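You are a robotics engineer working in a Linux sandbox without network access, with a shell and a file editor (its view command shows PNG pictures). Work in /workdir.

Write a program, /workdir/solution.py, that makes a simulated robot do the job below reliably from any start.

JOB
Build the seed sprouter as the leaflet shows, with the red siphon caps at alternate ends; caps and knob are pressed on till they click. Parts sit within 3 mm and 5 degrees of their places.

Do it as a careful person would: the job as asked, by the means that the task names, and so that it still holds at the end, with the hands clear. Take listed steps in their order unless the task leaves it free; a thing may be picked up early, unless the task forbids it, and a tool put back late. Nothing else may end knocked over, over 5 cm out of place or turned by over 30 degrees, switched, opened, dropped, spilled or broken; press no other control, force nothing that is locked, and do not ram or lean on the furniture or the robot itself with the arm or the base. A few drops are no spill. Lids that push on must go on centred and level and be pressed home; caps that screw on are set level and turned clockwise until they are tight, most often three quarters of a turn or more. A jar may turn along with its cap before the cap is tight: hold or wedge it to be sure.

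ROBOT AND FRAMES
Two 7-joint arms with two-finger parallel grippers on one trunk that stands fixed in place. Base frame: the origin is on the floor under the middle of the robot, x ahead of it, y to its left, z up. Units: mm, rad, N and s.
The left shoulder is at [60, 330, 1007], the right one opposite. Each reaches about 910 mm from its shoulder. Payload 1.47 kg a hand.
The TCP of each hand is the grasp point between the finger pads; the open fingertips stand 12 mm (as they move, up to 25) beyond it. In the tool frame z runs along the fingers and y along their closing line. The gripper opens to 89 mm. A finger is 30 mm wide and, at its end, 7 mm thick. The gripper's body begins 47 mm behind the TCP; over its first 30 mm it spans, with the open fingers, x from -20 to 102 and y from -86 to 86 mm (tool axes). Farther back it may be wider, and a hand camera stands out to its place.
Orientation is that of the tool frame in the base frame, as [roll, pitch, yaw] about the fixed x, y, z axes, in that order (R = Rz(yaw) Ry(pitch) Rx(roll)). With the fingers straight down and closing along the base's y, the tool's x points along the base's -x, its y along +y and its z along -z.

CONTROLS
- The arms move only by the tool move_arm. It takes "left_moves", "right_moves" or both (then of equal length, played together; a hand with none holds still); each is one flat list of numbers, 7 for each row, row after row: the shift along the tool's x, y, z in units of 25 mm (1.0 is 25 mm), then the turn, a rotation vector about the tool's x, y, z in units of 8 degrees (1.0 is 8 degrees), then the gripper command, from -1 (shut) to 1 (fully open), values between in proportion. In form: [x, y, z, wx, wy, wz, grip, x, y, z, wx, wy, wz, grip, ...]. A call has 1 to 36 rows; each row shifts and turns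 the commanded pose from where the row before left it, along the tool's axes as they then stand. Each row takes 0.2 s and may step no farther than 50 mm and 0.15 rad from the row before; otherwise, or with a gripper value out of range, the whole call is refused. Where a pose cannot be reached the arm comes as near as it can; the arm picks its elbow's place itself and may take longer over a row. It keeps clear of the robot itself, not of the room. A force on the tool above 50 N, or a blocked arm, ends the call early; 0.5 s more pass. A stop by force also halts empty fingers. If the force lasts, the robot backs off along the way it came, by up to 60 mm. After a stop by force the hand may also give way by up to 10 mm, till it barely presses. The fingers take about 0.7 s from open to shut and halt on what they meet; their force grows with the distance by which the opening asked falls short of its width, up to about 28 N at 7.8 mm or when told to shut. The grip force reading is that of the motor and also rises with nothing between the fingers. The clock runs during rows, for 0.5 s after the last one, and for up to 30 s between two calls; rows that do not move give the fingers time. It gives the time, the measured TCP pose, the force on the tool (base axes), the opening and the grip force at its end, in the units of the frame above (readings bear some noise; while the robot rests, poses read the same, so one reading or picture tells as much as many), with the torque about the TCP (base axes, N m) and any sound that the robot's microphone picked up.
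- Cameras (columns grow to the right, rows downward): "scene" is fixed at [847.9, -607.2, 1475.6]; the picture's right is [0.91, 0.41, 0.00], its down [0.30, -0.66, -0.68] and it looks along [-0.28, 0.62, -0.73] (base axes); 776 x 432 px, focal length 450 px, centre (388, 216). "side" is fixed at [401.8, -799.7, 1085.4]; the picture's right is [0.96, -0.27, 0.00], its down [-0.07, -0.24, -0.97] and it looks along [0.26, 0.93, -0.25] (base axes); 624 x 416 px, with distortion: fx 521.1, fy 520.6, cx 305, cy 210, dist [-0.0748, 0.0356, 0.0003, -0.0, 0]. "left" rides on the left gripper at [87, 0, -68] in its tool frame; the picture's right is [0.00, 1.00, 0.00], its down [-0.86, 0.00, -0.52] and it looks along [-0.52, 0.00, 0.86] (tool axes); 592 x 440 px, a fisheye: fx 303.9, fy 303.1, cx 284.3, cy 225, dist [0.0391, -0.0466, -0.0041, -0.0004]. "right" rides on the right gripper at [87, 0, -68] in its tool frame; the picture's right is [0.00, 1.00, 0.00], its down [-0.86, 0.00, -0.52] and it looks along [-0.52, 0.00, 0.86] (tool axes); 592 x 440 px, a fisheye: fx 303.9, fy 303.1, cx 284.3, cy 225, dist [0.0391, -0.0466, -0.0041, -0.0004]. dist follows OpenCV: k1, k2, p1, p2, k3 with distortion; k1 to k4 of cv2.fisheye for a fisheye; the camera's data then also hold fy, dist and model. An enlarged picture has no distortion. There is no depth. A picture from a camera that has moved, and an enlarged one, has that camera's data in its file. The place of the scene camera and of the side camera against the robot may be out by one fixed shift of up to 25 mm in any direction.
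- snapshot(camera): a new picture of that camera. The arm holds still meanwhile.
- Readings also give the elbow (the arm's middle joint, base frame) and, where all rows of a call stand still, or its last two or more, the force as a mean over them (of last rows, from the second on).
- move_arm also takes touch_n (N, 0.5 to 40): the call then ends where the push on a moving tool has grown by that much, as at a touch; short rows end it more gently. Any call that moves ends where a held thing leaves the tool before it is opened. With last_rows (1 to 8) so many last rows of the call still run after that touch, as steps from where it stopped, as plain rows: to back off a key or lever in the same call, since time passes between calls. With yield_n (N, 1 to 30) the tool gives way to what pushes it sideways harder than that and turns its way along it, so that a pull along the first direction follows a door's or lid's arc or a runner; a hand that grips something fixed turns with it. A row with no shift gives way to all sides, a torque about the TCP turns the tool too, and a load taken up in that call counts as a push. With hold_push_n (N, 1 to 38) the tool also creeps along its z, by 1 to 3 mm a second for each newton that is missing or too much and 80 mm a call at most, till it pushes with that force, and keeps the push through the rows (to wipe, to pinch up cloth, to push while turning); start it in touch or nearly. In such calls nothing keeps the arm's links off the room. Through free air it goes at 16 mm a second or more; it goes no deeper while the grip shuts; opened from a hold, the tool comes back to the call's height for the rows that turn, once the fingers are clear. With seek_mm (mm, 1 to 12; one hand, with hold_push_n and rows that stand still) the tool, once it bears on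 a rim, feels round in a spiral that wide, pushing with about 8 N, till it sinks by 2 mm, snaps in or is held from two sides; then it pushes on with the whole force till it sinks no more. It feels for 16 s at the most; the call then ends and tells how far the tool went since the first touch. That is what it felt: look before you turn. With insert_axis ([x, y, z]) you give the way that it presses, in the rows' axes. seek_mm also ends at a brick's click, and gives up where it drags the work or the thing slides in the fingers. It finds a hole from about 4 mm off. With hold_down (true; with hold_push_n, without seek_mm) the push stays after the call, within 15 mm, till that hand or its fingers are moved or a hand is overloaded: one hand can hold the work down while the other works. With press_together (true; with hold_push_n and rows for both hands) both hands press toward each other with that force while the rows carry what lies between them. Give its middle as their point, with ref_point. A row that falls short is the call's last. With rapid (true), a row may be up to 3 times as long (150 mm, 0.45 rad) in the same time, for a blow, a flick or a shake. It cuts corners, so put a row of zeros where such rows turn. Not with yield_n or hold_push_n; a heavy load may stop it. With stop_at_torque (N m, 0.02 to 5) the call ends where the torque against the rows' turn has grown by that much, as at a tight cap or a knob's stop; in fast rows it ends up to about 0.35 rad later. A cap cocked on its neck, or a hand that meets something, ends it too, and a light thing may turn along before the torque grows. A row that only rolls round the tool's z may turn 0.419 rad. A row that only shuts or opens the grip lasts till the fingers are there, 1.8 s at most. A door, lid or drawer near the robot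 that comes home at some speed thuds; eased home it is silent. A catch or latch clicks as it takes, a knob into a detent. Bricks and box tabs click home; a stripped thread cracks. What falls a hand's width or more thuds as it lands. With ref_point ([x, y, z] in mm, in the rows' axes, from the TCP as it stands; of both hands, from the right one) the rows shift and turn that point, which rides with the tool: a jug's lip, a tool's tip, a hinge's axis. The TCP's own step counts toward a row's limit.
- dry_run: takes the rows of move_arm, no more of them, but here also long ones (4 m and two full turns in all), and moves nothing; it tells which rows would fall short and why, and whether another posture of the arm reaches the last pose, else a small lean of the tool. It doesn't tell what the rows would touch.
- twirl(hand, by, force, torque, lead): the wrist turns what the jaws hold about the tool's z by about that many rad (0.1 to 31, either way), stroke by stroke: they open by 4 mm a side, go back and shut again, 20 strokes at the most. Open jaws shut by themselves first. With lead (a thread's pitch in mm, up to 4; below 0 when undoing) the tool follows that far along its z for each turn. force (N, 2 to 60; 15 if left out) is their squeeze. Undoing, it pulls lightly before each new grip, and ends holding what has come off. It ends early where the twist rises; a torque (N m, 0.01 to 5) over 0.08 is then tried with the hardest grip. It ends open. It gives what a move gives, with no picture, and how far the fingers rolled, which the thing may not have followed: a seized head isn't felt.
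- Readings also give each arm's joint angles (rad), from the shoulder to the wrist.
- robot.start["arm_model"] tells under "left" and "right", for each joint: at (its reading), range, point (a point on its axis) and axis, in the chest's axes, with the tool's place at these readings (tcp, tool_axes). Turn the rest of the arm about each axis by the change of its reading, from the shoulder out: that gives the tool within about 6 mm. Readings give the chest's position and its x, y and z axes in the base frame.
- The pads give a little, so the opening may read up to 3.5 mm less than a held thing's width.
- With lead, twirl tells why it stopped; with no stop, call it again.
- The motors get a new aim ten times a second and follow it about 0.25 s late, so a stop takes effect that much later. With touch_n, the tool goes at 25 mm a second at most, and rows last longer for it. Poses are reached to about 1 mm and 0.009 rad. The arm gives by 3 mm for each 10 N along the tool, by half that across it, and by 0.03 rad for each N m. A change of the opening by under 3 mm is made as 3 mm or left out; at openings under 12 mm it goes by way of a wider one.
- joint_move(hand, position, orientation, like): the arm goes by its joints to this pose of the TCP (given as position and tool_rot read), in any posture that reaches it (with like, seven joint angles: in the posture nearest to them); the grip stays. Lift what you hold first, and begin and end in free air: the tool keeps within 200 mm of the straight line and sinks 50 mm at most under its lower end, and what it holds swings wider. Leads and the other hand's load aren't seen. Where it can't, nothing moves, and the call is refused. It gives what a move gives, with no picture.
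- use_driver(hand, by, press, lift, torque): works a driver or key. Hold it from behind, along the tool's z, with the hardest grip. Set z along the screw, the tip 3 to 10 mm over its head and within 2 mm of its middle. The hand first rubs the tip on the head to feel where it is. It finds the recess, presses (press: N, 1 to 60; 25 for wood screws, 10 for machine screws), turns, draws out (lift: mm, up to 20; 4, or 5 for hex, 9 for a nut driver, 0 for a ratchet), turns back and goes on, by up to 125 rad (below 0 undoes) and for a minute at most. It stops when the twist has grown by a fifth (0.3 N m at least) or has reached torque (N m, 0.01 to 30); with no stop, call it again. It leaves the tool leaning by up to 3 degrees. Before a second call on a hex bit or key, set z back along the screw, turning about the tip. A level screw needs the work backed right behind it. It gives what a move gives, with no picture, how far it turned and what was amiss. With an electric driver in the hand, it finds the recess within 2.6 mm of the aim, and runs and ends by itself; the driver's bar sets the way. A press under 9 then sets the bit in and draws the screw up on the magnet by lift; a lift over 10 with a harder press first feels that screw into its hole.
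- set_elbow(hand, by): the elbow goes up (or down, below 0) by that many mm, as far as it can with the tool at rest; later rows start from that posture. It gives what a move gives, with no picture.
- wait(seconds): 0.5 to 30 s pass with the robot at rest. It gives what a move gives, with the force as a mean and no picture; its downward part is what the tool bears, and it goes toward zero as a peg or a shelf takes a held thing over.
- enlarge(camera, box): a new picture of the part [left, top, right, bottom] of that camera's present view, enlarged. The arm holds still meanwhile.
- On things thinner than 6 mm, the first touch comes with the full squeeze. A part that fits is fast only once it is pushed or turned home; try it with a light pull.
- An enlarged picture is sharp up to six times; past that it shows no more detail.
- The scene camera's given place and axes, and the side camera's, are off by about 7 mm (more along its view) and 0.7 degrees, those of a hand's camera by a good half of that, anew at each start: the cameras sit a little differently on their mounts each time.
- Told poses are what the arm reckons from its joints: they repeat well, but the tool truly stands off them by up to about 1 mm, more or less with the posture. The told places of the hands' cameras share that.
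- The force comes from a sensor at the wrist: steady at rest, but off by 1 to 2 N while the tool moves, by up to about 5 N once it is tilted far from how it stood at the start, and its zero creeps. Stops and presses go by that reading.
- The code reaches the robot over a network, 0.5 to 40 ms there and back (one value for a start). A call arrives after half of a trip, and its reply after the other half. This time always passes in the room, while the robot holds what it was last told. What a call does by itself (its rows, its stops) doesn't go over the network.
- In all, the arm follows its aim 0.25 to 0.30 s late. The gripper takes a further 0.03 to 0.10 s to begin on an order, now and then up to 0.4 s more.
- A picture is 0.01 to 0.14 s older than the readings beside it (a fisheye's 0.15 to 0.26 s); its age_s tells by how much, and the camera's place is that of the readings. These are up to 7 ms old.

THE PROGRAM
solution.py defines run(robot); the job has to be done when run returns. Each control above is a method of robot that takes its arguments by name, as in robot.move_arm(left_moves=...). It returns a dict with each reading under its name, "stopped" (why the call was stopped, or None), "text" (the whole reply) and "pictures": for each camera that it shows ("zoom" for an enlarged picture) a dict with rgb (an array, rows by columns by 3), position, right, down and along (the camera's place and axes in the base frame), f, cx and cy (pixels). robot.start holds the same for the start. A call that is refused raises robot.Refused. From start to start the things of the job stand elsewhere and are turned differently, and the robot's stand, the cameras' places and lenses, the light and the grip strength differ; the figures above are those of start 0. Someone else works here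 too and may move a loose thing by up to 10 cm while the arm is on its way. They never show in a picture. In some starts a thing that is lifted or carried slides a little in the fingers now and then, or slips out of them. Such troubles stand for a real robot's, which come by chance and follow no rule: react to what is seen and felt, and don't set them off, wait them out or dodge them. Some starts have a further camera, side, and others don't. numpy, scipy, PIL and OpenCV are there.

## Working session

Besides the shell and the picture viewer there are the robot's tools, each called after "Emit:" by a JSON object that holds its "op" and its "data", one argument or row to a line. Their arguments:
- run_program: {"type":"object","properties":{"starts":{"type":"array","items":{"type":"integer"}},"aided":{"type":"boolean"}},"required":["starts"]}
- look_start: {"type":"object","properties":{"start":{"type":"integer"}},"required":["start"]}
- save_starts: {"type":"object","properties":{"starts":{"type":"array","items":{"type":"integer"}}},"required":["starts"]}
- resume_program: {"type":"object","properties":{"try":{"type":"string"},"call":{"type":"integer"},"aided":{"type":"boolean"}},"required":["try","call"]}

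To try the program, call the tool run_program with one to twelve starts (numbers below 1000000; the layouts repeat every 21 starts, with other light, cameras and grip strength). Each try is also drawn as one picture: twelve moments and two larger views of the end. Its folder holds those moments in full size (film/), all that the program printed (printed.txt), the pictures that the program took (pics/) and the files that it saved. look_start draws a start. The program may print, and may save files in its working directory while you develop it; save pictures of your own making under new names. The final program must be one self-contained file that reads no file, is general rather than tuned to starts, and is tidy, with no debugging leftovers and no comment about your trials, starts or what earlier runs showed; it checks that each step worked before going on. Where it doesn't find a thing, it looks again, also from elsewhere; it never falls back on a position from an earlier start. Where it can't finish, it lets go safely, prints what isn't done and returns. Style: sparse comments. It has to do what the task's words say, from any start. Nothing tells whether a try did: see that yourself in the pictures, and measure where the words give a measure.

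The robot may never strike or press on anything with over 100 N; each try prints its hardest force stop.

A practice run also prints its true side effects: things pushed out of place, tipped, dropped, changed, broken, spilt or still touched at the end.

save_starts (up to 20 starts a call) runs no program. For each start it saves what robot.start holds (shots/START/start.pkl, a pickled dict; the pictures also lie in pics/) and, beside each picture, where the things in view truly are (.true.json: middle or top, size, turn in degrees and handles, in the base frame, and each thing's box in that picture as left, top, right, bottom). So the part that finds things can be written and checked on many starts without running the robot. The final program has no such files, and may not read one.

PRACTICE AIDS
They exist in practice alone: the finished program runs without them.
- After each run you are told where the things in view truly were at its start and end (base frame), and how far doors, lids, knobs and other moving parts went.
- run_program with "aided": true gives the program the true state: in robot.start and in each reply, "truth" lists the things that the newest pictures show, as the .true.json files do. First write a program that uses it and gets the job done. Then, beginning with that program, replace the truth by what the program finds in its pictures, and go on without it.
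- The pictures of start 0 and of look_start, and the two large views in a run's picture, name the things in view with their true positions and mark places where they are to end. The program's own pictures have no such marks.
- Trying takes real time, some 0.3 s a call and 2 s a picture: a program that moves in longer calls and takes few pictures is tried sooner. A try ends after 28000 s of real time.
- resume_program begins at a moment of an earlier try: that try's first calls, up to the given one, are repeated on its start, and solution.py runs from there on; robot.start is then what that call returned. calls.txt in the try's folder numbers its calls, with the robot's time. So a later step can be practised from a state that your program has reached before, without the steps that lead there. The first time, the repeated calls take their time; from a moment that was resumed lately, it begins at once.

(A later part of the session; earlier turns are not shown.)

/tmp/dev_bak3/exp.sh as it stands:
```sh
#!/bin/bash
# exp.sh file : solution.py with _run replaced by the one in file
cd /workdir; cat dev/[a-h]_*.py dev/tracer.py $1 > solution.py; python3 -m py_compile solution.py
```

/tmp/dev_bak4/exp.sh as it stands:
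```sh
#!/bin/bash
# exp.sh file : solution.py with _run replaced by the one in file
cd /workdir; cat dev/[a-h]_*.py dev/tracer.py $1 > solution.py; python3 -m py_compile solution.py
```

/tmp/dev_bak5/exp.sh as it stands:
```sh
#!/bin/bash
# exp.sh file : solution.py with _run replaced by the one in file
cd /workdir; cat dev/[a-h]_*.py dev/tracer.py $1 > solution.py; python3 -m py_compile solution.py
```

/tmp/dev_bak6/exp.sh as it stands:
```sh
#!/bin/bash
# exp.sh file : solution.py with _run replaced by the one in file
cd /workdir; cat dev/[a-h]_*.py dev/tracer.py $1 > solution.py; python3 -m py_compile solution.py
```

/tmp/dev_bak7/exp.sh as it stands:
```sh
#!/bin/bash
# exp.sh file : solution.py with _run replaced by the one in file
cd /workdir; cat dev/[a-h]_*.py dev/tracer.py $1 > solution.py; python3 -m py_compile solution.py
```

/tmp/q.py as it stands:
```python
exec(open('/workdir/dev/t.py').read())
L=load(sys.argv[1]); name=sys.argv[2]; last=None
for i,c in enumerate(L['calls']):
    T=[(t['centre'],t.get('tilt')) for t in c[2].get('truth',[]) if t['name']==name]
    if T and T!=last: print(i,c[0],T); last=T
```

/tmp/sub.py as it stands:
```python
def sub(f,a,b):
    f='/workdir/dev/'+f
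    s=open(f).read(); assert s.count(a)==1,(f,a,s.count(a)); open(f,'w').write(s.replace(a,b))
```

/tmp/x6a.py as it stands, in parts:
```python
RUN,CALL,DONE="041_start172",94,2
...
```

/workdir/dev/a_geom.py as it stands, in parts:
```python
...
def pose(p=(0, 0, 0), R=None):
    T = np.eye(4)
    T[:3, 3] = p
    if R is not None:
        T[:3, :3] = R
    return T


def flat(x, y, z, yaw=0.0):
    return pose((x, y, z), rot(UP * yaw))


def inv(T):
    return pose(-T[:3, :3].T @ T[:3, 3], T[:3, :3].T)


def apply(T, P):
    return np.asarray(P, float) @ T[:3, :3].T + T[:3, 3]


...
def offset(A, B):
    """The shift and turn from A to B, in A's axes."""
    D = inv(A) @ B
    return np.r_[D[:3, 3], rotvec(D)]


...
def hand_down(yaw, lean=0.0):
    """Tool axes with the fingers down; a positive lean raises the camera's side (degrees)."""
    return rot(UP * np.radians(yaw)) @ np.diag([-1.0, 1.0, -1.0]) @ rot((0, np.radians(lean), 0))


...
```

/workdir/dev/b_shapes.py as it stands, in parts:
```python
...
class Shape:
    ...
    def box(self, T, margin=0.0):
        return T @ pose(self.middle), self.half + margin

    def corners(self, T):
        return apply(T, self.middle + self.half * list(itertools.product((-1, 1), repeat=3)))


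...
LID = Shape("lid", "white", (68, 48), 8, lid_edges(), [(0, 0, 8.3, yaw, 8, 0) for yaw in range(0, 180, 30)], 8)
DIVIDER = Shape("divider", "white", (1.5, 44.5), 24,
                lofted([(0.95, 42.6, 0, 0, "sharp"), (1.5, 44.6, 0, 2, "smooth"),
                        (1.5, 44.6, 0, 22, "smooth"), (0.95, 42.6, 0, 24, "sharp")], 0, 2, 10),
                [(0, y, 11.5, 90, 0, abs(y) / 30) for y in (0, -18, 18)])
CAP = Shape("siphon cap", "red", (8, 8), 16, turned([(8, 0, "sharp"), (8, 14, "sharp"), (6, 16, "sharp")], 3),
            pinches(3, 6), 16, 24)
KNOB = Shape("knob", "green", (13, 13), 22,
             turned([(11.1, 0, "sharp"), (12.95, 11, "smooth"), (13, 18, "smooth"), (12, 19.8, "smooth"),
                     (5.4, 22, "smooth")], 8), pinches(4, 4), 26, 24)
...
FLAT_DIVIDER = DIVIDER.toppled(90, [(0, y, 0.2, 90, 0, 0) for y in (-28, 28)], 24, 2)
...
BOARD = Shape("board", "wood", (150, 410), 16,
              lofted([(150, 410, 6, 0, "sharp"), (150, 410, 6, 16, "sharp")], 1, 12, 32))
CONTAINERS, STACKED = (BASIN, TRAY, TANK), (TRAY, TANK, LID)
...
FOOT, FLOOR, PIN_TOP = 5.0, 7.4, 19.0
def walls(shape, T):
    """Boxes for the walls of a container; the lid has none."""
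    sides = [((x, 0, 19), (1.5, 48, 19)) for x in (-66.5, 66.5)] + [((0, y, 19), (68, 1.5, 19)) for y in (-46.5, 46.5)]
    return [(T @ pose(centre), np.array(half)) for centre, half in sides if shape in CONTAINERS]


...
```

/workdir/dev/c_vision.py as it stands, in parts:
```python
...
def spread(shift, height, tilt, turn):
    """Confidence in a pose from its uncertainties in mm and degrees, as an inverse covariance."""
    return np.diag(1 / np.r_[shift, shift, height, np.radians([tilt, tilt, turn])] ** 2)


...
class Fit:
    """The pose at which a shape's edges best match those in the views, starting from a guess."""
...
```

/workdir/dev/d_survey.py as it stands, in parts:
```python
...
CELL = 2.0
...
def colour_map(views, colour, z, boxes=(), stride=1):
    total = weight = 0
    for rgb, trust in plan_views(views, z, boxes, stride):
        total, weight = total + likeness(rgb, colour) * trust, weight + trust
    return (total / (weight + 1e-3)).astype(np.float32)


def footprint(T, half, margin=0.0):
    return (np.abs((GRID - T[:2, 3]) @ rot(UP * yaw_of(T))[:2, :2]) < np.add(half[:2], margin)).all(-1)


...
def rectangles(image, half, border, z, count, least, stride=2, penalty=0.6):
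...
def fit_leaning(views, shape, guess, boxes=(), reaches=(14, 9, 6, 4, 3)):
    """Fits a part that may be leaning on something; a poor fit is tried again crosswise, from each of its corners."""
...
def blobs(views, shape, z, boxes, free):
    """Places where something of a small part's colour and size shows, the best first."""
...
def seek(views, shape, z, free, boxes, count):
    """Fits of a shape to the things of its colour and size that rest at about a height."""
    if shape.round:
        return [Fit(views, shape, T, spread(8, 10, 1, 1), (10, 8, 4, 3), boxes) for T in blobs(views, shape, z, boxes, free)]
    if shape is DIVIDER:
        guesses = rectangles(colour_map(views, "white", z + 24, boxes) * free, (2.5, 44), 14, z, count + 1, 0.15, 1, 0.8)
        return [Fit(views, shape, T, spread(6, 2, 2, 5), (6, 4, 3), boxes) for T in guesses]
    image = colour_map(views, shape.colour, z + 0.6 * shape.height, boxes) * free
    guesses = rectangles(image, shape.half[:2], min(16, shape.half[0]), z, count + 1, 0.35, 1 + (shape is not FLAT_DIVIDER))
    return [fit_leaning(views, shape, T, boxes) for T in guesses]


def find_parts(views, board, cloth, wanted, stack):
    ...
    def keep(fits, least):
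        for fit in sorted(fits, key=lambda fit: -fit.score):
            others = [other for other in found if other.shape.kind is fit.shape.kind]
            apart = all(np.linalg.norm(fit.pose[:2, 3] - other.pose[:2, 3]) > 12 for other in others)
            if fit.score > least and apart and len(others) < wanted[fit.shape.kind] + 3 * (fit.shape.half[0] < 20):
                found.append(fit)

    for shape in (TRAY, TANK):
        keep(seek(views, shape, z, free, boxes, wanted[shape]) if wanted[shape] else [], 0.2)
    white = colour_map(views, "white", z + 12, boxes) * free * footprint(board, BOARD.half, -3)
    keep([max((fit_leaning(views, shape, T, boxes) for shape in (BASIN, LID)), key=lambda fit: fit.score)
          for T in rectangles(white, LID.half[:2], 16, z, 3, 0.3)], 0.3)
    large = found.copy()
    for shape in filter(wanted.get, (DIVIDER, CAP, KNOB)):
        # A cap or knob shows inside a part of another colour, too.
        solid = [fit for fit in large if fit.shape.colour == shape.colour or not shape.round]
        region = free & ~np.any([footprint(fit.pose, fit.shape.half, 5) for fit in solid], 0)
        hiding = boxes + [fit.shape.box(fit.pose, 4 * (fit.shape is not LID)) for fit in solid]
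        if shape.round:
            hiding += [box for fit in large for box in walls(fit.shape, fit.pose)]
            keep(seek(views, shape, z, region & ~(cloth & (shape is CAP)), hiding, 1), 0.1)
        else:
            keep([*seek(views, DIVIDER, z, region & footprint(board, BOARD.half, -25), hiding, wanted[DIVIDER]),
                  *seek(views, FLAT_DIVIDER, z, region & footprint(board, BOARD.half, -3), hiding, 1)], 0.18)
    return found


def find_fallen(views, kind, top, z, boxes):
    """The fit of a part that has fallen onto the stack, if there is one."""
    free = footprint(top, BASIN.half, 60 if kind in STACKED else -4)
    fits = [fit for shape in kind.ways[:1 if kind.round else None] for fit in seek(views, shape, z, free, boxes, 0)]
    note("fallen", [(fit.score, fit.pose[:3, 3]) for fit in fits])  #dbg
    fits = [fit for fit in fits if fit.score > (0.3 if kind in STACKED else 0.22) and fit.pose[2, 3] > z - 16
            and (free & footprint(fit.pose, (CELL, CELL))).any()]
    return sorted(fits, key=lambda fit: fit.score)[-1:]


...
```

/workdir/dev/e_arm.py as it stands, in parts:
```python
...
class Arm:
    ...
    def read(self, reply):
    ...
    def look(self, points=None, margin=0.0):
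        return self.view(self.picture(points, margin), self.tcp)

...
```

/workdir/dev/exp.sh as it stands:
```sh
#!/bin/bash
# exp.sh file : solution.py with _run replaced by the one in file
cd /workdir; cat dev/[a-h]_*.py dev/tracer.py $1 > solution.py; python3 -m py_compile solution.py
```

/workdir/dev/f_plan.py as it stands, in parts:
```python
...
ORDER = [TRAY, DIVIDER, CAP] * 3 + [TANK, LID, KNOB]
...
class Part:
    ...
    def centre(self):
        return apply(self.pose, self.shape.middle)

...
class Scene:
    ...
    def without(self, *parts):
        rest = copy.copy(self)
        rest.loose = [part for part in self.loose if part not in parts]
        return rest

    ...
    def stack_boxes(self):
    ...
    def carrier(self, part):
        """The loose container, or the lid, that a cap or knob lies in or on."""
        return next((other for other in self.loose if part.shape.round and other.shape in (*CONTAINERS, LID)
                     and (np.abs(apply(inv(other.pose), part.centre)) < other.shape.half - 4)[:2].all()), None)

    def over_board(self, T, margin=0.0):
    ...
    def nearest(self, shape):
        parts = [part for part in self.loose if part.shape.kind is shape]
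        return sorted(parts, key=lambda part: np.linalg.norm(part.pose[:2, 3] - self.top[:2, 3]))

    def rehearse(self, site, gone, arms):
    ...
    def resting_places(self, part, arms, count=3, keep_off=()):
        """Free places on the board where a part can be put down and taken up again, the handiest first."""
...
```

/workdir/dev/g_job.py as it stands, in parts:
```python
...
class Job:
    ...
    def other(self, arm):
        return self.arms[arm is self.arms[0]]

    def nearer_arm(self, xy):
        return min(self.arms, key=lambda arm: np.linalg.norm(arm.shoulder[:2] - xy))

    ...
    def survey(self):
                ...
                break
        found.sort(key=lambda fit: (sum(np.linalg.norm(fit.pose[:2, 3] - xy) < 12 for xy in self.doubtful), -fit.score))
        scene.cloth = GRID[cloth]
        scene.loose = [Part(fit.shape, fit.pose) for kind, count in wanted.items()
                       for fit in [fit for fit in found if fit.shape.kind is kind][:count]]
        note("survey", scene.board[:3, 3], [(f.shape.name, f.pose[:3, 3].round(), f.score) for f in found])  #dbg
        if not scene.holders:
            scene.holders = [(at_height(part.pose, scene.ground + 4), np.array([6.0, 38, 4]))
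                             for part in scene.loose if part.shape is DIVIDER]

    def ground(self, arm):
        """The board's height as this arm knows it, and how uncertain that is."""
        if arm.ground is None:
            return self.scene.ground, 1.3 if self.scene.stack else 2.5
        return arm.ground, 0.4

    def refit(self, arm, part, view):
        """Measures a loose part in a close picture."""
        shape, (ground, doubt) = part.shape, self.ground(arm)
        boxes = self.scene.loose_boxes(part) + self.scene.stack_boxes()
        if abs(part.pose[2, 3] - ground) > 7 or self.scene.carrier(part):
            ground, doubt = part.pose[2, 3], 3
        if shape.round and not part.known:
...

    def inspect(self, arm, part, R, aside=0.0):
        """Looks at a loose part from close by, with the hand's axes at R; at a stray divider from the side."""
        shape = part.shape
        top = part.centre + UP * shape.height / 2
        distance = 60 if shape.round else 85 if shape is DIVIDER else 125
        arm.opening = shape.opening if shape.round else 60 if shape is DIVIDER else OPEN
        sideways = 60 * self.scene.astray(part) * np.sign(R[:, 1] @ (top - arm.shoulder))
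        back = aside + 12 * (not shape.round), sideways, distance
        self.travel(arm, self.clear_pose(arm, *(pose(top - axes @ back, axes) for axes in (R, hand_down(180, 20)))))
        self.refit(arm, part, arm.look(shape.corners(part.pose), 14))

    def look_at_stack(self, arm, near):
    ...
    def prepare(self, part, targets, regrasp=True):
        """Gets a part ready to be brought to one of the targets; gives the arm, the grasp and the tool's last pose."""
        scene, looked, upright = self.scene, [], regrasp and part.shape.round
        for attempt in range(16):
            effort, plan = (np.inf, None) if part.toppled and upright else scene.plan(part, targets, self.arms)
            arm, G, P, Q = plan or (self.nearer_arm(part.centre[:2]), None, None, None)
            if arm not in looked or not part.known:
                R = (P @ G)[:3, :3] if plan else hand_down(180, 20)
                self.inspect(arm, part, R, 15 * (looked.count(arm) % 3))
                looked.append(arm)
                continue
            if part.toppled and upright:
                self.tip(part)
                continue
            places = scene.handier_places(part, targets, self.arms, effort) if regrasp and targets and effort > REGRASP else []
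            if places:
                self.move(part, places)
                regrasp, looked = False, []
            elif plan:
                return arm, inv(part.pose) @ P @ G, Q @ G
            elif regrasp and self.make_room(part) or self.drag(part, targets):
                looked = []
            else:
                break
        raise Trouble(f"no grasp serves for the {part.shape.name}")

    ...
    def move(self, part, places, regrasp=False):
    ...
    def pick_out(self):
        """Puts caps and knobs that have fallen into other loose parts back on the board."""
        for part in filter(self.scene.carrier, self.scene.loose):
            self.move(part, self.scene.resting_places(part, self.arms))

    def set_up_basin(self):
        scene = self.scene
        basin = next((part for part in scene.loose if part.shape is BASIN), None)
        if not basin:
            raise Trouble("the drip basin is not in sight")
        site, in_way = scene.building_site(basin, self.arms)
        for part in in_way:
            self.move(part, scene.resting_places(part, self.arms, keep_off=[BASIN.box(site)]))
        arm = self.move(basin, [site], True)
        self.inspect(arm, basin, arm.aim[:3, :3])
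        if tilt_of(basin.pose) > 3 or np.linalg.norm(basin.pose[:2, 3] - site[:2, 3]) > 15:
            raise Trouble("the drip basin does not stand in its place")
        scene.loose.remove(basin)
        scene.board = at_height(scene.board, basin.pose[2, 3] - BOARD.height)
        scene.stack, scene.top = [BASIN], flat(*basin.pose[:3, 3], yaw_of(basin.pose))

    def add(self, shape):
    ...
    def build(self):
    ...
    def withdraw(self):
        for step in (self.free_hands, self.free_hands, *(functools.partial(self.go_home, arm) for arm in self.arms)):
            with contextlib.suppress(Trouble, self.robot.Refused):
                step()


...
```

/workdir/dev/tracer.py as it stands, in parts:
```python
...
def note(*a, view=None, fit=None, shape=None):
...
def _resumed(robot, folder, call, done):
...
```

```bash
cd /workdir; cat /tmp/sub.py; cat dev/survey_test.py; cat > /tmp/e1.py <<'E'
exec(open('/tmp/sub.py').read())
sub('b_shapes.py','''    """Boxes for the walls of a container; the lid has none."""
    sides = [((x, 0, 19), (1.5, 48, 19)) for x in (-66.5, 66.5)] + [((0, y, 19), (68, 1.5, 19)) for y in (-46.5, 46.5)]
    return [(T @ pose(centre), np.array(half)) for centre, half in sides if shape in CONTAINERS]
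''','''    """Boxes for the walls of a container, or for the pin of the lid."""
    sides = [((x, 0, 19), (1.5, 48, 19)) for x in (-66.5, 66.5)] + [((0, y, 19), (68, 1.5, 19)) for y in (-46.5, 46.5)]
    pin = [((0, 0, PIN_TOP / 2), (4, 4, PIN_TOP / 2))]
    return [(T @ pose(centre), np.array(half)) for centre, half in (pin if shape is LID else sides)]
''')
sub('d_survey.py','''    """Fits of a shape to the things of its colour and size that rest at about a height."""
    if shape.round:
        return [Fit(views, shape, T, spread(8, 10, 1, 1), (10, 8, 4, 3), boxes) for T in blobs(views, shape, z, boxes, free)]
    if shape is DIVIDER:
        guesses = rectangles(colour_map(views, "white", z + 24, boxes) * free, (2.5, 44), 14, z, count + 1, 0.15, 1, 0.8)
        return [Fit(views, shape, T, spread(6, 2, 2, 5), (6, 4, 3), boxes) for T in guesses]
    image = colour_map(views, shape.colour, z + 0.6 * shape.height, boxes) * free
    guesses = rectangles(image, shape.half[:2], min(16, shape.half[0]), z, count + 1, 0.35, 1 + (shape is not FLAT_DIVIDER))
    return [fit_leaning(views, shape, T, boxes) for T in guesses]
''','''    """Fits of a shape to the things of its colour and size that rest in the free cells at about a height."""
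    if shape.round:
        fits = [Fit(views, shape, T, spread(8, 10, 1, 1), (10, 8, 4, 3), boxes) for T in blobs(views, shape, z, boxes, free)]
    elif shape is DIVIDER:
        guesses = rectangles(colour_map(views, "white", z + 24, boxes) * free, (2.5, 44), 14, z, count + 1, 0.15, 1, 0.8)
        fits = [Fit(views, shape, T, spread(6, 2, 2, 5), (6, 4, 3), boxes) for T in guesses]
    else:
        image = colour_map(views, shape.colour, z + 0.6 * shape.height, boxes) * free
        guesses = rectangles(image, shape.half[:2], min(16, shape.half[0]), z, count + 1, 0.35, 1 + (shape in STACKED))
        fits = [fit_leaning(views, shape, T, boxes) for T in guesses]
    return [fit for fit in fits if free[footprint(fit.pose, (CELL, CELL))].any()]
''')
sub('d_survey.py','''    large = found.copy()
    for shape in filter(wanted.get, (DIVIDER, CAP, KNOB)):
        # A cap or knob shows inside a part of another colour, too.
        solid = [fit for fit in large if fit.shape.colour == shape.colour or not shape.round]
        region = free & ~np.any([footprint(fit.pose, fit.shape.half, 5) for fit in solid], 0)
        hiding = boxes + [fit.shape.box(fit.pose, 4 * (fit.shape is not LID)) for fit in solid]
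        if shape.round:
            hiding += [box for fit in large for box in walls(fit.shape, fit.pose)]
            keep(seek(views, shape, z, region & ~(cloth & (shape is CAP)), hiding, 1), 0.1)
        else:
            keep([*seek(views, DIVIDER, z, region & footprint(board, BOARD.half, -25), hiding, wanted[DIVIDER]),
                  *seek(views, FLAT_DIVIDER, z, region & footprint(board, BOARD.half, -3), hiding, 1)], 0.18)
    return found
''','''    large = found.copy()

    def seek_small(shape, region, count=1):
        # What has fallen into a part of another colour shows there, too.
        solid = [fit for fit in large if fit.shape.colour == shape.colour or shape is DIVIDER]
        region = region & free & ~np.any([footprint(fit.pose, fit.shape.half, 5) for fit in solid], 0)
        hiding = boxes + [fit.shape.box(fit.pose, 4 * (fit.shape is not LID)) for fit in solid]
        hiding += [box for fit in large for box in walls(fit.shape, fit.pose)]
        return seek(views, shape, z, region, hiding, count) if wanted[shape.kind] else []

    keep(seek_small(DIVIDER, footprint(board, BOARD.half, -25), wanted[DIVIDER])
         + seek_small(FLAT_DIVIDER, footprint(board, BOARD.half, -3)), 0.18)
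    keep(seek_small(CAP, ~cloth), 0.1)
    keep(seek_small(KNOB, free), 0.1)
    return found
''')
sub('d_survey.py','''    fits = [fit for fit in fits if fit.score > (0.3 if kind in STACKED else 0.22) and fit.pose[2, 3] > z - 16
            and (free & footprint(fit.pose, (CELL, CELL))).any()]
    return sorted(fits, key=lambda fit: fit.score)[-1:]
''','''    fits = [fit for fit in fits if fit.score > (0.3 if kind in STACKED else 0.22) and fit.pose[2, 3] > z - 16]
    return sorted(fits, key=lambda fit: fit.score)[-1:]


def find_on_lid(view, lid, boxes):
    """The fit of a divider that has fallen onto the loose lid, if there is one; only its edges show there."""
    guesses = itertools.product(range(-80, 81, 16), range(-60, 61, 15), [LID.height], np.radians(range(0, 180, 30)))
    fits = [Fit([view], FLAT_DIVIDER, lid @ flat(*guess), spread(12, 2, 4, 15), (12, 7, 4, 2, 1.2), boxes, tries=30)
            for guess in guesses]
    note("on lid", max(fit.score for fit in fits))  #dbg
    fits = [fit for fit in fits if fit.score > 0.55 and (np.abs(offset(lid, fit.pose)[:2]) < LID.half[:2] + 20).all()]
    return sorted(fits, key=lambda fit: fit.merit)[-1:]
''')
sub('f_plan.py','''        """The loose container, or the lid, that a cap or knob lies in or on."""
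        return next((other for other in self.loose if part.shape.round and other.shape in (*CONTAINERS, LID)
                     and (np.abs(apply(inv(other.pose), part.centre)) < other.shape.half - 4)[:2].all()), None)
''','''        """The loose container, or the lid, that a small part lies in or on."""
        return next((other for other in self.loose if part.shape.half[0] < 20 < other.shape.half[0]
                     and (np.abs(apply(inv(other.pose), part.centre)) < other.shape.half)[:2].all()), None)
''')
sub('f_plan.py','''        return sorted(parts, key=lambda part: np.linalg.norm(part.pose[:2, 3] - self.top[:2, 3]))
''','''        return sorted(parts, key=lambda part: 0 if self.carrier(part) else np.linalg.norm((part.pose - self.top)[:2, 3]))
''')
sub('g_job.py','''        for part in filter(self.scene.carrier, self.scene.loose):
            self.move(part, self.scene.resting_places(part, self.arms))
''','''        for part in self.scene.loose:
            if part.shape.round and self.scene.carrier(part):
                self.move(part, self.scene.resting_places(part, self.arms))
''')
sub('g_job.py','''                             for part in scene.loose if part.shape is DIVIDER]

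''','''                             for part in scene.loose if part.shape is DIVIDER]
        if scene.stack and ORDER[len(self.done) - 1] is DIVIDER:
            self.search_lid()

    def search_lid(self):
        """Looks from close by for a divider on the lid, which doesn't show from afar."""
        scene = self.scene
        for lid in scene.nearest(LID):
            view = self.look_closely(self.nearer_arm(lid.centre[:2]), lid, hand_down(180, 20), margin=30)
            for fit in find_on_lid(view, lid.pose, scene.stack_boxes()):
                twins = [part for part in scene.nearest(DIVIDER) if np.linalg.norm((part.pose - fit.pose)[:2, 3]) < 35]
                scene.loose = [*scene.without(*twins).loose, Part(fit.shape, fit.pose)]

''')
sub('g_job.py','''    def inspect(self, arm, part, R, aside=0.0):
        """Looks at a loose part from close by, with the hand's axes at R; at a stray divider from the side."""''',
'''    def look_closely(self, arm, part, R, aside=0.0, margin=14.0):
        """A picture of a loose part from close by, with the hand's axes at R; of a stray divider from the side."""''')
sub('g_job.py','''        self.refit(arm, part, arm.look(shape.corners(part.pose), 14))
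''','''        return arm.look(shape.corners(part.pose), margin)
''')
sub('g_job.py','''                self.inspect(arm, part, R, 15 * (looked.count(arm) % 3))
''','''                self.refit(arm, part, self.look_closely(arm, part, R, 15 * (looked.count(arm) % 3)))
''')
sub('g_job.py','''        self.inspect(arm, basin, arm.aim[:3, :3])
''','''        self.refit(arm, basin, self.look_closely(arm, basin, arm.aim[:3, :3]))
''')
E
python3 /tmp/e1.py; grep -n "inspect" dev/[a-h]_*.py; dev/build.sh
```

```text
def sub(f,a,b):
    f='/workdir/dev/'+f
    s=open(f).read(); assert s.count(a)==1,(f,a,s.count(a)); open(f,'w').write(s.replace(a,b))
exec(open('/workdir/dev/t.py').read())
import time
def tp(t):
    return np.array(t['centre'])
runs=sorted(sum([glob.glob('/workdir/runs/'+a) for a in sys.argv[2:]],[]))
for run in runs[int(sys.argv[1])::2]:
    L=pickle.load(open(run+'/log.pkl','rb'))
    arms,S=surveys(L)
    done=set()
    for j,(k,V,truth) in enumerate(S):
        if j==0:
            first=[v for v in V]; B=find_board(V[:2])
        else:
            if len(V)<5: continue
        b=[t for t in truth if t['name']=='drip basin']
        st=[t for t in truth if t['name'] in NM and j and b and np.linalg.norm(tp(t)[:2]-tp(b[0])[:2])<60 and abs(b[0]['centre'][0]-580)<25]
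        key=len(st),tuple(sorted(tuple(t['centre']) for t in truth if t['name'] in NM and t not in st))
        if key in done: continue
        done.add(key)
        box=None
        if st:
            top=max(t['foot_top_z'][1] for t in st); box=(flat(*b[0]['centre'][:2],(756+top)/2,np.radians(b[0]['yaw'])),np.array([68,48,(top-756)/2]))
        loose=[t for t in truth if t['name'] in NM and t not in st]
        wanted=Counter(NM[t['name']] for t in loose)
        t0=time.time(); F=find_parts(V,B,find_cloth(V,B),wanted,box); bad=[]; worst=0
        for t in loose:
            sh=NM[t['name']]
            e=[np.linalg.norm((apply(f.pose,f.shape.middle)-t['centre'])[:2]) for f in F if f.shape.kind is sh]
            if not e or min(e)>6 or np.argmin(e)>=wanted[sh]: bad.append('%s %s tilt %d: %s'%(sh.name,t['centre'],t['tilt'],np.round(e)))
            else: worst=max(worst,min(e))
        extra=[(f.shape.name,f.shape.kind.ways.index(f.shape),f.pose[:3,3].round().tolist(),round(f.score,2)) for f in F if min([np.linalg.norm((apply(f.pose,f.shape.middle)-t['centre'])[:2]) for t in loose if NM[t['name']] is f.shape.kind]+[99])>8]
        print(run[-11:],k,'worst %.1f'%worst,'%.0fs'%(time.time()-t0),bad,'extra',extra,flush=True)
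 1887 11852 92994 solution.py
```

```bash
cd /workdir; (python3 dev/survey_test.py 0 '041_*' '032_*' > /tmp/o1 2>&1 & python3 dev/survey_test.py 1 '041_*' '032_*' > /tmp/o2 2>&1; wait); cat /tmp/o1 /tmp/o2 | grep -v "\[\] extra \[\]" | cut -c1-330; cat /tmp/o1 /tmp/o2 | wc -l
```

```text
32_start159 24 worst 1.6 21s [] extra [('knob', 0, [702.0, 445.0, 753.0], np.float64(0.19))]
32_start159 362 worst 1.1 1s [] extra [('knob', 0, [603.0, -219.0, 745.0], np.float64(0.19))]
32_start161 119 worst 3.1 12s ['siphon cap [624.0, 6.0, 764.0] tilt 0: [118.  82.]'] extra []
32_start163 379 worst 1.3 11s [] extra [('knob', 0, [524.0, -35.0, 751.0], np.float64(0.17)), ('knob', 0, [524.0, -92.0, 749.0], np.float64(0.15))]
41_start168 117 worst 1.0 20s ['divider [699.0, -198.0, 766.0] tilt 90: [105. 149.]'] extra []
41_start168 162 worst 1.5 13s ['divider [699.0, -198.0, 766.0] tilt 90: [149.]'] extra []
41_start168 233 worst 1.2 12s ['divider [699.0, -198.0, 766.0] tilt 90: [150.]'] extra []
41_start168 369 worst 0.4 15s ['divider [699.0, -198.0, 766.0] tilt 90: []'] extra []
41_start172 110 worst 3.0 13s ['divider [682.0, -14.0, 766.0] tilt 90: [139. 183.]'] extra []
48
```

```bash
cd /workdir; cat > dev/res.sh <<'E'
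#!/bin/bash
# res.sh RUN CALL DONE [UPTO] : experiment build that goes on with the job (up to a number of done steps)
cat > /tmp/xr.py <<F

def _run(robot):
    job = _resumed(robot, "$1", $2, $3)
    del ORDER[${4:-13} - 1:]
    job.build()
    job.withdraw()
F
sed -i 's/    del ORDER.*/    _full, _add = list(ORDER), job.add\n    def add(shape):\n        if len(job.done) >= '${4:-13}': raise SystemError("enough")\n        _add(shape)\n    job.add = add/' /tmp/xr.py
/workdir/dev/exp.sh /tmp/xr.py
E
chmod +x dev/res.sh; dev/res.sh 041_start172 94 2 3; cat /tmp/xr.py
```

```text
def _run(robot):
    job = _resumed(robot, "041_start172", 94, 2)
    _full, _add = list(ORDER), job.add
    def add(shape):
        if len(job.done) >= 3: raise SystemError("enough")
        _add(shape)
    job.add = add
    job.build()
    job.withdraw()
```

Emit:
{"op": "resume_program", "data": {
  "try": "041_start172",
  "call": 94,
  "aided": true
}}

```text
start 172: the program ran to its end; ended at 293 s after 59 calls; force stops 0; side effects: divider1 on the floor; picture: runs/044_start172/film.png
truly, at the start (base frame, mm): drip basin middle [729.0, 170.0, 776.0], turned -90.0 degrees; seed tray middle [756.0, 416.0, 775.0], turned 180.0 degrees; divider middle [734.0, -100.0, 768.0], turned -90.0 degrees; seed tray middle [571.0, 281.0, 775.0], turned -97.0 degrees; divider middle [734.0, -145.0, 768.0], turned -90.0 degrees; seed tray middle [776.0, 588.0, 773.0], turned 12.0 degrees; divider middle [734.0, -190.0, 768.0], turned -90.0 degrees; water tank middle [601.0, 584.0, 774.0], turned -61.0 degrees; sprouter lid middle [700.0, 6.0, 765.0], turned 76.0 degrees; siphon cap middle [530.0, 94.0, 764.0], turned 103.0 degrees; siphon cap middle [559.0, -11.0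, 764.0], turned -67.0 degrees; siphon cap middle [552.0, -56.0, 764.0], turned 149.0 degrees; lid knob middle [651.0, -156.0, 767.0], turned 31.0 degrees
truly, at the end (base frame, mm): drip basin middle [578.0, 101.0, 776.0], turned -90.0 degrees; seed tray middle [756.0, 416.0, 775.0], turned 180.0 degrees; divider middle [387.0, -344.0, 1.0], turned 84.0 degrees; seed tray middle [578.0, 101.0, 810.0], turned -90.0 degrees; divider middle [578.0, 101.0, 809.0], turned -90.0 degrees; seed tray middle [776.0, 588.0, 773.0], turned 12.0 degrees; divider middle [734.0, -190.0, 768.0], turned -90.0 degrees; water tank middle [601.0, 584.0, 774.0], turned -61.0 degrees; sprouter lid middle [700.0, 6.0, 765.0], turned 76.0 degrees; siphon cap middle [587.0, -120.0, 764.0], turned 88.0 degrees; siphon cap middle [559.0, -11.0, 764.0], turned -67.0 degrees; siphon cap middle [552.0, -56.0, 764.0], turned 149.0 degrees; lid knob middle [651.0, -156.0, 767.0], turned 31.0 degrees; sprouter board middle [674.0, 170.0, 752.0], turned -90.0 degrees; sprouter leaflet middle [943.0, 153.0, 873.0], turned -88.0 degrees
truly, parts that move: door lever turns from 0 (shut) to 40 (open) degrees: -0 at the start, -0 to -0 on the way, -0 at the end
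Traceback (most recent call last):
  File "solution.py", line 1855, in run
    _run(_Spy(robot))
    ~~~~^^^^^^^^^^^^^
  File "solution.py", line 1896, in _run
    job.build()
    ~~~~~~~~~^^
  File "solution.py", line 1775, in build
    self.add(shape)
    ~~~~~~~~^^^^^^^
  File "solution.py", line 1893, in add
    if len(job.done) >= 3: raise SystemError("enough")
                           ^^^^^^^^^^^^^^^^^^^^^^^^^^^
SystemError: enough

calls 59 pictures 22 cpu 39
```

```bash
cd /workdir; grep -v " move " $(ls -d runs/* | tail -1)/notes.txt | cut -c1-200 | head -30; dev/res.sh 041_start168 91 2 3
```

```text
5 fingers left 0.81 [6.7 -3.2 -1.7 0.2 0.2 0.0]
8 HEARD thud, thud
10 fingers right 0.85 [2.0 0.2 0.2 -0.1 0.2 0.1]
22 find_stack 0.51 [576.3 102.2 791.6]
22 fallen ()
33 find_stack 0.52 [576.4 101.8 791.9]
33 fallen ()
33 survey [672.7 171.2 737.5] ((knob [649.0 -155.0 757.0] 0.73) (lid [699.0 6.0 757.0] 0.60) (seed tray [754.0 415.0 755.0] 0.60) (seed tray [774.0 583.0 753.0] 0.58) (water tank [600.0 580.0 755.0] 0
36 on lid 0.38
40 refit divider 0 0.72 61 [733.8 -145.2 755.9] [0.0 -1.1 -1.3 0.3 -1.7 0.1] <0>
40 take divider right 7.94 [730.4 -144.4 794.3]
43 refit divider 0 0.72 61 [732.6 -145.3 754.9] [0.0 1.2 -1.0 0.4 -0.9 -0.1] <1>
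46 gripped 2.80 [0.2 0.2 -0.1] [0.4 0.1 -0.0 0.3 0.2 0.1]
49 stack seed tray 0.77 148 [576.6 101.7 791.8] [0.1 0.2 0.8 -0.0 0.2 -0.2] <2>
50 load divider 0.48 44.43 48 2.80 [0.5 0.2 -0.2 0.2 -0.8 -0.1] <3>
50 load divider 0.48 46.48 48 2.80 [0.8 0.2 -1.4 0.2 0.8 -0.1] <4>
55 touch divider [0.4 0.5 -1.8] [0.0 0.0 0.7]
55 pressed divider True [0.4 0.5 -1.8] [0.0 0.0 0.7]
59 check divider 0.44 46 [0.4 -2.8 -1.0 0.1 0.1 -0.3] <5>
59 CRASH Traceback (most recent call last):
  File "solution.py", line 1855, in run
    _run(_Spy(robot))
    ~~~~^^^^^^^^^^^^^
  File "solution.py", line 1896, in _run
    job.build()
    ~~~~~~~~~^^
  File "solution.py", line 1775, in build
    self.add(shape)
    ~~~~~~~~^^^^^^^
  File "solution.py", line 1893, in add
```

Emit:
{"op": "resume_program", "data": {
  "try": "041_start168",
  "call": 91,
  "aided": true
}}

```text
start 168: the program ran to its end; ended at 326 s after 75 calls; force stops 0; side effects: none; picture: runs/045_start168/film.png
truly, at the start (base frame, mm): drip basin middle [682.0, 23.0, 776.0], turned 69.0 degrees; seed tray middle [735.0, 184.0, 775.0], turned -90.0 degrees; divider middle [730.0, -254.0, 768.0], turned -90.0 degrees; seed tray middle [605.0, 184.0, 775.0], turned -90.0 degrees; divider middle [730.0, -299.0, 768.0], turned -90.0 degrees; seed tray middle [764.0, 368.0, 775.0], turned 178.0 degrees; divider middle [730.0, -344.0, 768.0], turned -90.0 degrees; water tank middle [588.0, 446.0, 771.0], turned -29.0 degrees; sprouter lid middle [741.0, -176.0, 765.0], turned -173.0 degrees; siphon cap middle [565.0, -39.0, 764.0], turned -29.0 degrees; siphon cap middle [578.0, -108.0, 764.0], turned -135.0 degrees; siphon cap middle [604.0, -246.0, 764.0], turned 90.0 degrees; lid knob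 middle [816.0, -299.0, 767.0], turned 5.0 degrees; sprouter board middle [669.0, 16.0, 752.0], turned -90.0 degrees
truly, at the end (base frame, mm): drip basin middle [576.0, 7.0, 776.0], turned 90.0 degrees; seed tray middle [735.0, 184.0, 775.0], turned -90.0 degrees; divider middle [576.0, 6.0, 809.0], turned -90.0 degrees; seed tray middle [576.0, 6.0, 810.0], turned -90.0 degrees; divider middle [730.0, -299.0, 768.0], turned -90.0 degrees; seed tray middle [764.0, 368.0, 775.0], turned 178.0 degrees; divider middle [730.0, -344.0, 768.0], turned -90.0 degrees; water tank middle [588.0, 446.0, 771.0], turned -29.0 degrees; sprouter lid middle [739.0, -180.0, 765.0], turned -173.0 degrees; siphon cap middle [584.0, -174.0, 764.0], turned -44.0 degrees; siphon cap middle [578.0, -108.0, 764.0], turned -135.0 degrees; siphon cap middle [604.0, -246.0, 764.0], turned 90.0 degrees; lid knob middle [816.0, -299.0, 767.0], turned 5.0 degrees; sprouter board middle [669.0, 16.0, 752.0], turned -90.0 degrees; sprouter leaflet middle [938.0, 28.0, 873.0], turned -91.0 degrees
truly, parts that move: door lever turns from 0 (shut) to 40 (open) degrees: -0 at the start, -0 to -0 on the way, -0 at the end; door turns from 0 (shut) to 100 (open) degrees: 0 at the start, 0 to 0 on the way, 0 at the end
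Traceback (most recent call last):
  File "solution.py", line 1855, in run
    _run(_Spy(robot))
    ~~~~^^^^^^^^^^^^^
  File "solution.py", line 1896, in _run
    job.build()
    ~~~~~~~~~^^
  File "solution.py", line 1775, in build
    self.add(shape)
    ~~~~~~~~^^^^^^^
  File "solution.py", line 1893, in add
    if len(job.done) >= 3: raise SystemError("enough")
                           ^^^^^^^^^^^^^^^^^^^^^^^^^^^
SystemError: enough

calls 75 pictures 26 cpu 52
```

```bash
cd /workdir; grep -v " move " $(ls -d runs/* | tail -1)/notes.txt | cut -c1-200 | head -30
```

```text
5 fingers left 0.86 [3.3 0.8 -5.7 -0.0 0.0 0.1]
10 fingers right 0.86 [-2.6 -1.1 4.5 -0.1 0.1 0.0]
24 find_stack 0.47 [575.4 6.9 791.3]
24 fallen ()
30 unwind left [-0.1 -0.1 0.4 0.1 0.2 0.2] [0.0 0.0 0.0 0.0 0.0 0.0 0.0] None
34 find_stack 0.52 [575.3 7.0 791.4]
34 fallen ()
34 survey [669.8 16.3 738.6] ((knob [816.0 -298.0 757.0] 0.77) (seed tray [735.0 184.0 757.0] 0.60) (lid [741.0 -175.0 758.0] 0.56) (seed tray [763.0 367.0 757.0] 0.56) (water tank [587.0 442.0 752.0]
36 on lid 0.77
38 refit divider 1 0.74 33 [699.6 -198.4 766.4] [0.1 -0.7 0.9 0.7 -1.8 -0.2] <0>
38 take divider right 8.02 [670.4 -186.4 793.5]
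41 refit divider 1 0.75 36 [698.8 -198.3 765.4] [-0.2 0.8 -1.0 -0.4 -0.0 -0.0] <1>
46 gripped 24.50 [0.3 0.4 3.0] [0.5 -1.7 1.3 0.5 -0.2 -0.1]
48 load divider 0.67 31.80 32 24.50 [-0.2 -0.3 -0.2 0.2 0.6 -1.5] <2>
48 load divider 0.68 33.77 32 24.50 [-0.3 -0.3 -0.3 0.1 0.9 -1.6] <3>
53 offered 0.69 43 [0.2 0.4 0.3 0.2 0.8 0.3] <4>
60 load divider 0.45 35.33 42 3.20 [-0.1 -0.0 0.0 0.3 -0.2 0.0] <5>
60 load divider 0.48 39.10 43 3.20 [-0.7 -0.0 1.0 0.2 0.2 0.0] <6>
60 SLID
62 unwind right [0.5 -0.1 0.3 0.1 -0.1 0.0] [0.0 0.0 0.0 0.0 0.0 0.0 0.0] None
64 stack seed tray 0.75 142 [575.3 6.1 790.6] [1.0 0.0 -0.4 0.0 0.1 0.1] <7>
65 load divider 0.55 47.07 42 2.90 [0.0 -0.0 -0.1 -0.2 -0.0 0.1] <8>
65 load divider 0.55 47.35 42 2.90 [0.1 -0.0 -0.2 -0.1 0.1 0.1] <9>
71 touch divider [-0.3 0.1 -1.0] [0.1 0.3 0.9]
71 pressed divider True [-0.3 0.1 -1.0] [0.1 0.3 0.9]
75 check divider 0.37 48 [-0.0 -1.0 -0.8 -0.0 0.1 0.1] <10>
75 CRASH Traceback (most recent call last):
  File "solution.py", line 1855, in run
    _run(_Spy(robot))
    ~~~~^^^^^^^^^^^^^
```

```bash
cd /workdir; head -12 runs/044_start172/notes.txt | cut -c1-200; echo; head -5 runs/042_start172/notes.txt | cut -c1-200; python3 /tmp/q.py 044_start172 divider | head -8 | cut -c1-200; sed -n 90,100p runs/044_start172/calls.txt | cut -c1-200;  sed -n 90,100p runs/041_start172/calls.txt | cut -c1-200; sed -n 90,100p runs/042_start172/calls.txt | cut -c1-200
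```

```text
1 move right [566.0 102.7 924.9] [-0.9 0.1 0.2 0.0 0.0 0.0] [0.2 0.1 -0.3] 2.80  {}
2 move right [379.9 -329.9 1057.2] [-2.0 0.1 2.2 0.0 0.1 -0.0] [-0.1 0.4 -0.1] 2.80  {}
3 move left [560.7 300.0 1027.3] [-0.4 -0.3 0.1 -0.1 -0.0 -0.1] [0.0 0.5 -0.5] 88.70  {}
5 fingers left 0.81 [6.7 -3.2 -1.7 0.2 0.2 0.0]
7 move left [380.1 330.1 1057.2] [0.0 -0.2 -0.3 -0.2 -0.0 -0.0] [0.0 0.0 -0.2] 88.70  {}
8 HEARD thud, thud
8 move right [560.3 -199.7 1027.1] [-1.8 -0.0 0.0 0.1 0.3 0.2] [0.2 0.1 -0.1] 88.70  {}
10 fingers right 0.85 [2.0 0.2 0.2 -0.1 0.2 0.1]
12 move right [624.8 -48.7 1028.0] [-1.0 0.2 0.1 0.2 0.2 0.2] [0.1 0.1 -0.2] 88.70  {}
14 move right [379.9 -329.9 1057.2] [-2.1 -0.3 2.0 0.2 0.4 -0.1] [0.2 0.2 0.1] 88.70  {}
15 move left [528.1 93.9 1032.2] [0.7 -0.4 0.1 -0.1 -0.1 -0.2] [-0.1 0.3 -0.5] 88.70  {}
17 move left [637.7 374.0 1032.2] [-0.6 -1.3 0.9 -0.1 -0.2 -0.2] [-0.1 0.2 -0.8] 88.70  {}

1 move right [638.6 11.1 926.8] [-0.0 0.0 -0.6 0.1 -0.1 -0.1] [0.2 0.1 0.1] 0.00  {}
2 move right [379.9 -329.9 1057.2] [-0.6 0.4 -0.2 0.2 0.2 -0.1] [0.1 0.2 0.0] 0.00  {}
3 move left [560.7 300.0 1027.3] [-0.4 -0.2 -0.0 0.2 0.1 -0.1] [-0.2 0.2 -0.7] 88.70  {}
5 fingers left 0.83 [6.8 -3.2 -1.9 0.2 0.1 0.0]
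7 move left [380.1 330.1 1057.2] [-0.1 -0.0 -0.3 0.0 -0.0 0.1] [0.0 -0.1 -0.4] 88.70  {}
0 move_arm [([575.0, 102.0, 900.0], 3), ([734.0, -145.0, 768.0], 0), ([734.0, -190.0, 768.0], 0)]
1 move_arm [([385.0, -330.0, 1030.0], 3), ([734.0, -145.0, 768.0], 0), ([734.0, -190.0, 768.0], 0)]
5 snapshot [([386.0, -330.0, 1030.0], 3), ([734.0, -145.0, 768.0], 0), ([734.0, -190.0, 768.0], 0)]
6 move_arm [([385.0, -330.0, 1030.0], 3), ([734.0, -145.0, 768.0], 0), ([734.0, -190.0, 768.0], 0)]
7 move_arm [([387.0, -344.0, 1.0], 90), ([734.0, -145.0, 768.0], 0), ([734.0, -190.0, 768.0], 0)]
45 move_arm [([387.0, -344.0, 1.0], 90), ([734.0, -146.0, 768.0], 1), ([734.0, -190.0, 768.0], 0)]
46 move_arm [([387.0, -344.0, 1.0], 90), ([734.0, -146.0, 793.0], 1), ([734.0, -190.0, 768.0], 0)]
47 move_arm [([387.0, -344.0, 1.0], 90), ([578.0, 102.0, 860.0], 1), ([734.0, -190.0, 768.0], 0)]
90 158.8 s move_arm
91 160.8 s move_arm
92 162.1 s move_arm
93 163.9 s move_arm
94 167.2 s move_arm
95 168.9 s move_arm
96 172.9 s move_arm
97 175.0 s move_arm
98 175.0 s enlarge
99 175.1 s snapshot
100 175.1 s snapshot
90 158.8 s move_arm
91 160.8 s move_arm
92 162.1 s move_arm
93 163.9 s move_arm
94 165.8 s move_arm
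95 167.6 s move_arm
96 170.2 s move_arm
97 170.2 s snapshot
98 172.2 s move_arm
99 172.2 s snapshot
100 175.6 s move_arm
90 158.8 s move_arm
91 160.8 s move_arm
92 162.1 s move_arm
93 163.9 s move_arm
94 165.8 s move_arm
95 167.6 s move_arm
96 171.4 s move_arm
97 173.6 s move_arm
98 173.6 s enlarge
99 173.6 s snapshot
100 173.7 s snapshot
```

```bash
cd /workdir; dev/res.sh 043_start168 57 0 13
```

```text
(no output)
```

Emit:
{"op": "resume_program", "data": {
  "try": "043_start168",
  "call": 57,
  "aided": true
}}

```text
start 168: the program ran to its end; ended at 104 s after 10 calls; force stops 0; side effects: none; picture: runs/046_start168/film.png
truly, at the start (base frame, mm): drip basin middle [682.0, 23.0, 776.0], turned 69.0 degrees; seed tray middle [735.0, 184.0, 775.0], turned -90.0 degrees; divider middle [730.0, -254.0, 768.0], turned -90.0 degrees; seed tray middle [605.0, 184.0, 775.0], turned -90.0 degrees; divider middle [730.0, -299.0, 768.0], turned -90.0 degrees; seed tray middle [764.0, 368.0, 775.0], turned 178.0 degrees; divider middle [730.0, -344.0, 768.0], turned -90.0 degrees; water tank middle [588.0, 446.0, 771.0], turned -29.0 degrees; sprouter lid middle [741.0, -176.0, 765.0], turned -173.0 degrees; siphon cap middle [565.0, -39.0, 764.0], turned -29.0 degrees; siphon cap middle [578.0, -108.0, 764.0], turned -135.0 degrees; siphon cap middle [604.0, -246.0, 764.0], turned 90.0 degrees; lid knob middle [816.0, -299.0, 767.0], turned 5.0 degrees; sprouter board middle [669.0, 16.0, 752.0], turned -90.0 degrees
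truly, at the end (base frame, mm): drip basin middle [682.0, 23.0, 776.0], turned 69.0 degrees; seed tray middle [735.0, 184.0, 775.0], turned -90.0 degrees; divider middle [713.0, -161.0, 766.0], turned -102.0 degrees; seed tray middle [605.0, 184.0, 775.0], turned -90.0 degrees; divider middle [730.0, -299.0, 768.0], turned -90.0 degrees; seed tray middle [764.0, 368.0, 775.0], turned 178.0 degrees; divider middle [730.0, -344.0, 768.0], turned -90.0 degrees; water tank middle [588.0, 446.0, 771.0], turned -29.0 degrees; sprouter lid middle [741.0, -176.0, 765.0], turned -173.0 degrees; siphon cap middle [565.0, -39.0, 764.0], turned -29.0 degrees; siphon cap middle [578.0, -108.0, 764.0], turned -135.0 degrees; siphon cap middle [604.0, -246.0, 764.0], turned 90.0 degrees; lid knob middle [816.0, -299.0, 767.0], turned 5.0 degrees; sprouter board middle [669.0, 16.0, 752.0], turned -90.0 degrees; sprouter leaflet middle [938.0, 28.0, 873.0], turned -91.0 degrees; checked napkin middle [720.0, -492.0, 761.0], its own corners [[727.0, -447.0, 741.0], [617.0, -470.0, 742.0], [745.0, -500.0, 780.0], [809.0, -546.0, 741.0]], 27% lying open
truly, parts that move: door lever turns from 0 (shut) to 40 (open) degrees: -0 at the start, -0 to -0 on the way, -0 at the end; door turns from 0 (shut) to 100 (open) degrees: 0 at the start, 0 to 0 on the way, 0 at the end
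trouble: 1.0022522522522523 is not a number from -1 to 1
trouble: 1.0022522522522523 is not a number from -1 to 1
trouble: 1.0022522522522523 is not a number from -1 to 1
trouble: 1.0022522522522523 is not a number from -1 to 1
trouble: 1.0022522522522523 is not a number from -1 to 1
trouble: 1.0022522522522523 is not a number from -1 to 1
trouble: 1.0022522522522523 is not a number from -1 to 1
Stopped, as 1.0022522522522523 is not a number from -1 to 1. Not fitted: drip basin, seed tray, divider, siphon cap, seed tray, divider, siphon cap, seed tray, divider, siphon cap, water tank, lid, knob.
calls 10 pictures 0 cpu 0
```

```bash
cd /workdir; dev/res.sh 043_start175 57 0 13
```

```text
(no output)
```

Emit:
{"op": "resume_program", "data": {
  "try": "043_start175",
  "call": 57,
  "aided": true
}}

```text
start 175: the program ran to its end; ended at 822 s after 421 calls; force stops 0; side effects: none; picture: runs/047_start175/film.png
truly, at the start (base frame, mm): drip basin middle [727.0, 213.0, 776.0], turned -90.0 degrees; seed tray middle [738.0, 382.0, 775.0], turned -90.0 degrees; divider middle [732.0, -57.0, 768.0], turned -90.0 degrees; seed tray middle [588.0, 297.0, 775.0], turned 84.0 degrees; divider middle [732.0, -102.0, 768.0], turned -90.0 degrees; seed tray middle [787.0, 525.0, 775.0], turned 6.0 degrees; divider middle [732.0, -147.0, 768.0], turned -90.0 degrees; water tank middle [606.0, 636.0, 773.0], turned 37.0 degrees; sprouter lid middle [732.0, 45.0, 765.0], turned -90.0 degrees; siphon cap middle [546.0, 144.0, 764.0], turned 80.0 degrees; siphon cap middle [641.0, 102.0, 764.0], turned 100.0 degrees; siphon cap middle [567.0, 4.0, 764.0], turned 178.0 degrees; lid knob middle [616.0, -183.0, 767.0], turned -67.0 degrees
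truly, at the end (base frame, mm): drip basin middle [579.0, -46.0, 776.0], turned -90.0 degrees; seed tray middle [578.0, -46.0, 843.0], turned -90.0 degrees; divider middle [579.0, -46.0, 809.0], turned -90.0 degrees; seed tray middle [579.0, -46.0, 810.0], turned 90.0 degrees; divider middle [578.0, -46.0, 842.0], turned -90.0 degrees; seed tray middle [579.0, -46.0, 876.0], turned 90.0 degrees; divider middle [579.0, -46.0, 875.0], turned -90.0 degrees; water tank middle [578.0, -46.0, 909.0], turned -90.0 degrees; sprouter lid middle [577.0, -46.0, 931.0], turned -90.0 degrees; siphon cap middle [579.0, -90.0, 838.0], turned -99.0 degrees; siphon cap middle [579.0, -2.0, 805.0], turned 40.0 degrees; siphon cap middle [578.0, -2.0, 871.0], turned 118.0 degrees; lid knob middle [577.0, -46.0, 942.0], turned 38.0 degrees; sprouter board middle [672.0, 213.0, 752.0], turned -90.0 degrees
truly, parts that move: door lever turns from 0 (shut) to 40 (open) degrees: -0 at the start, -0 to -0 on the way, -0 at the end
trouble: the siphon cap is not where it was seen
calls 421 pictures 96 cpu 45
```

```bash
cd /workdir; dev/res.sh 043_start176 58 0 13
```

```text
(no output)
```

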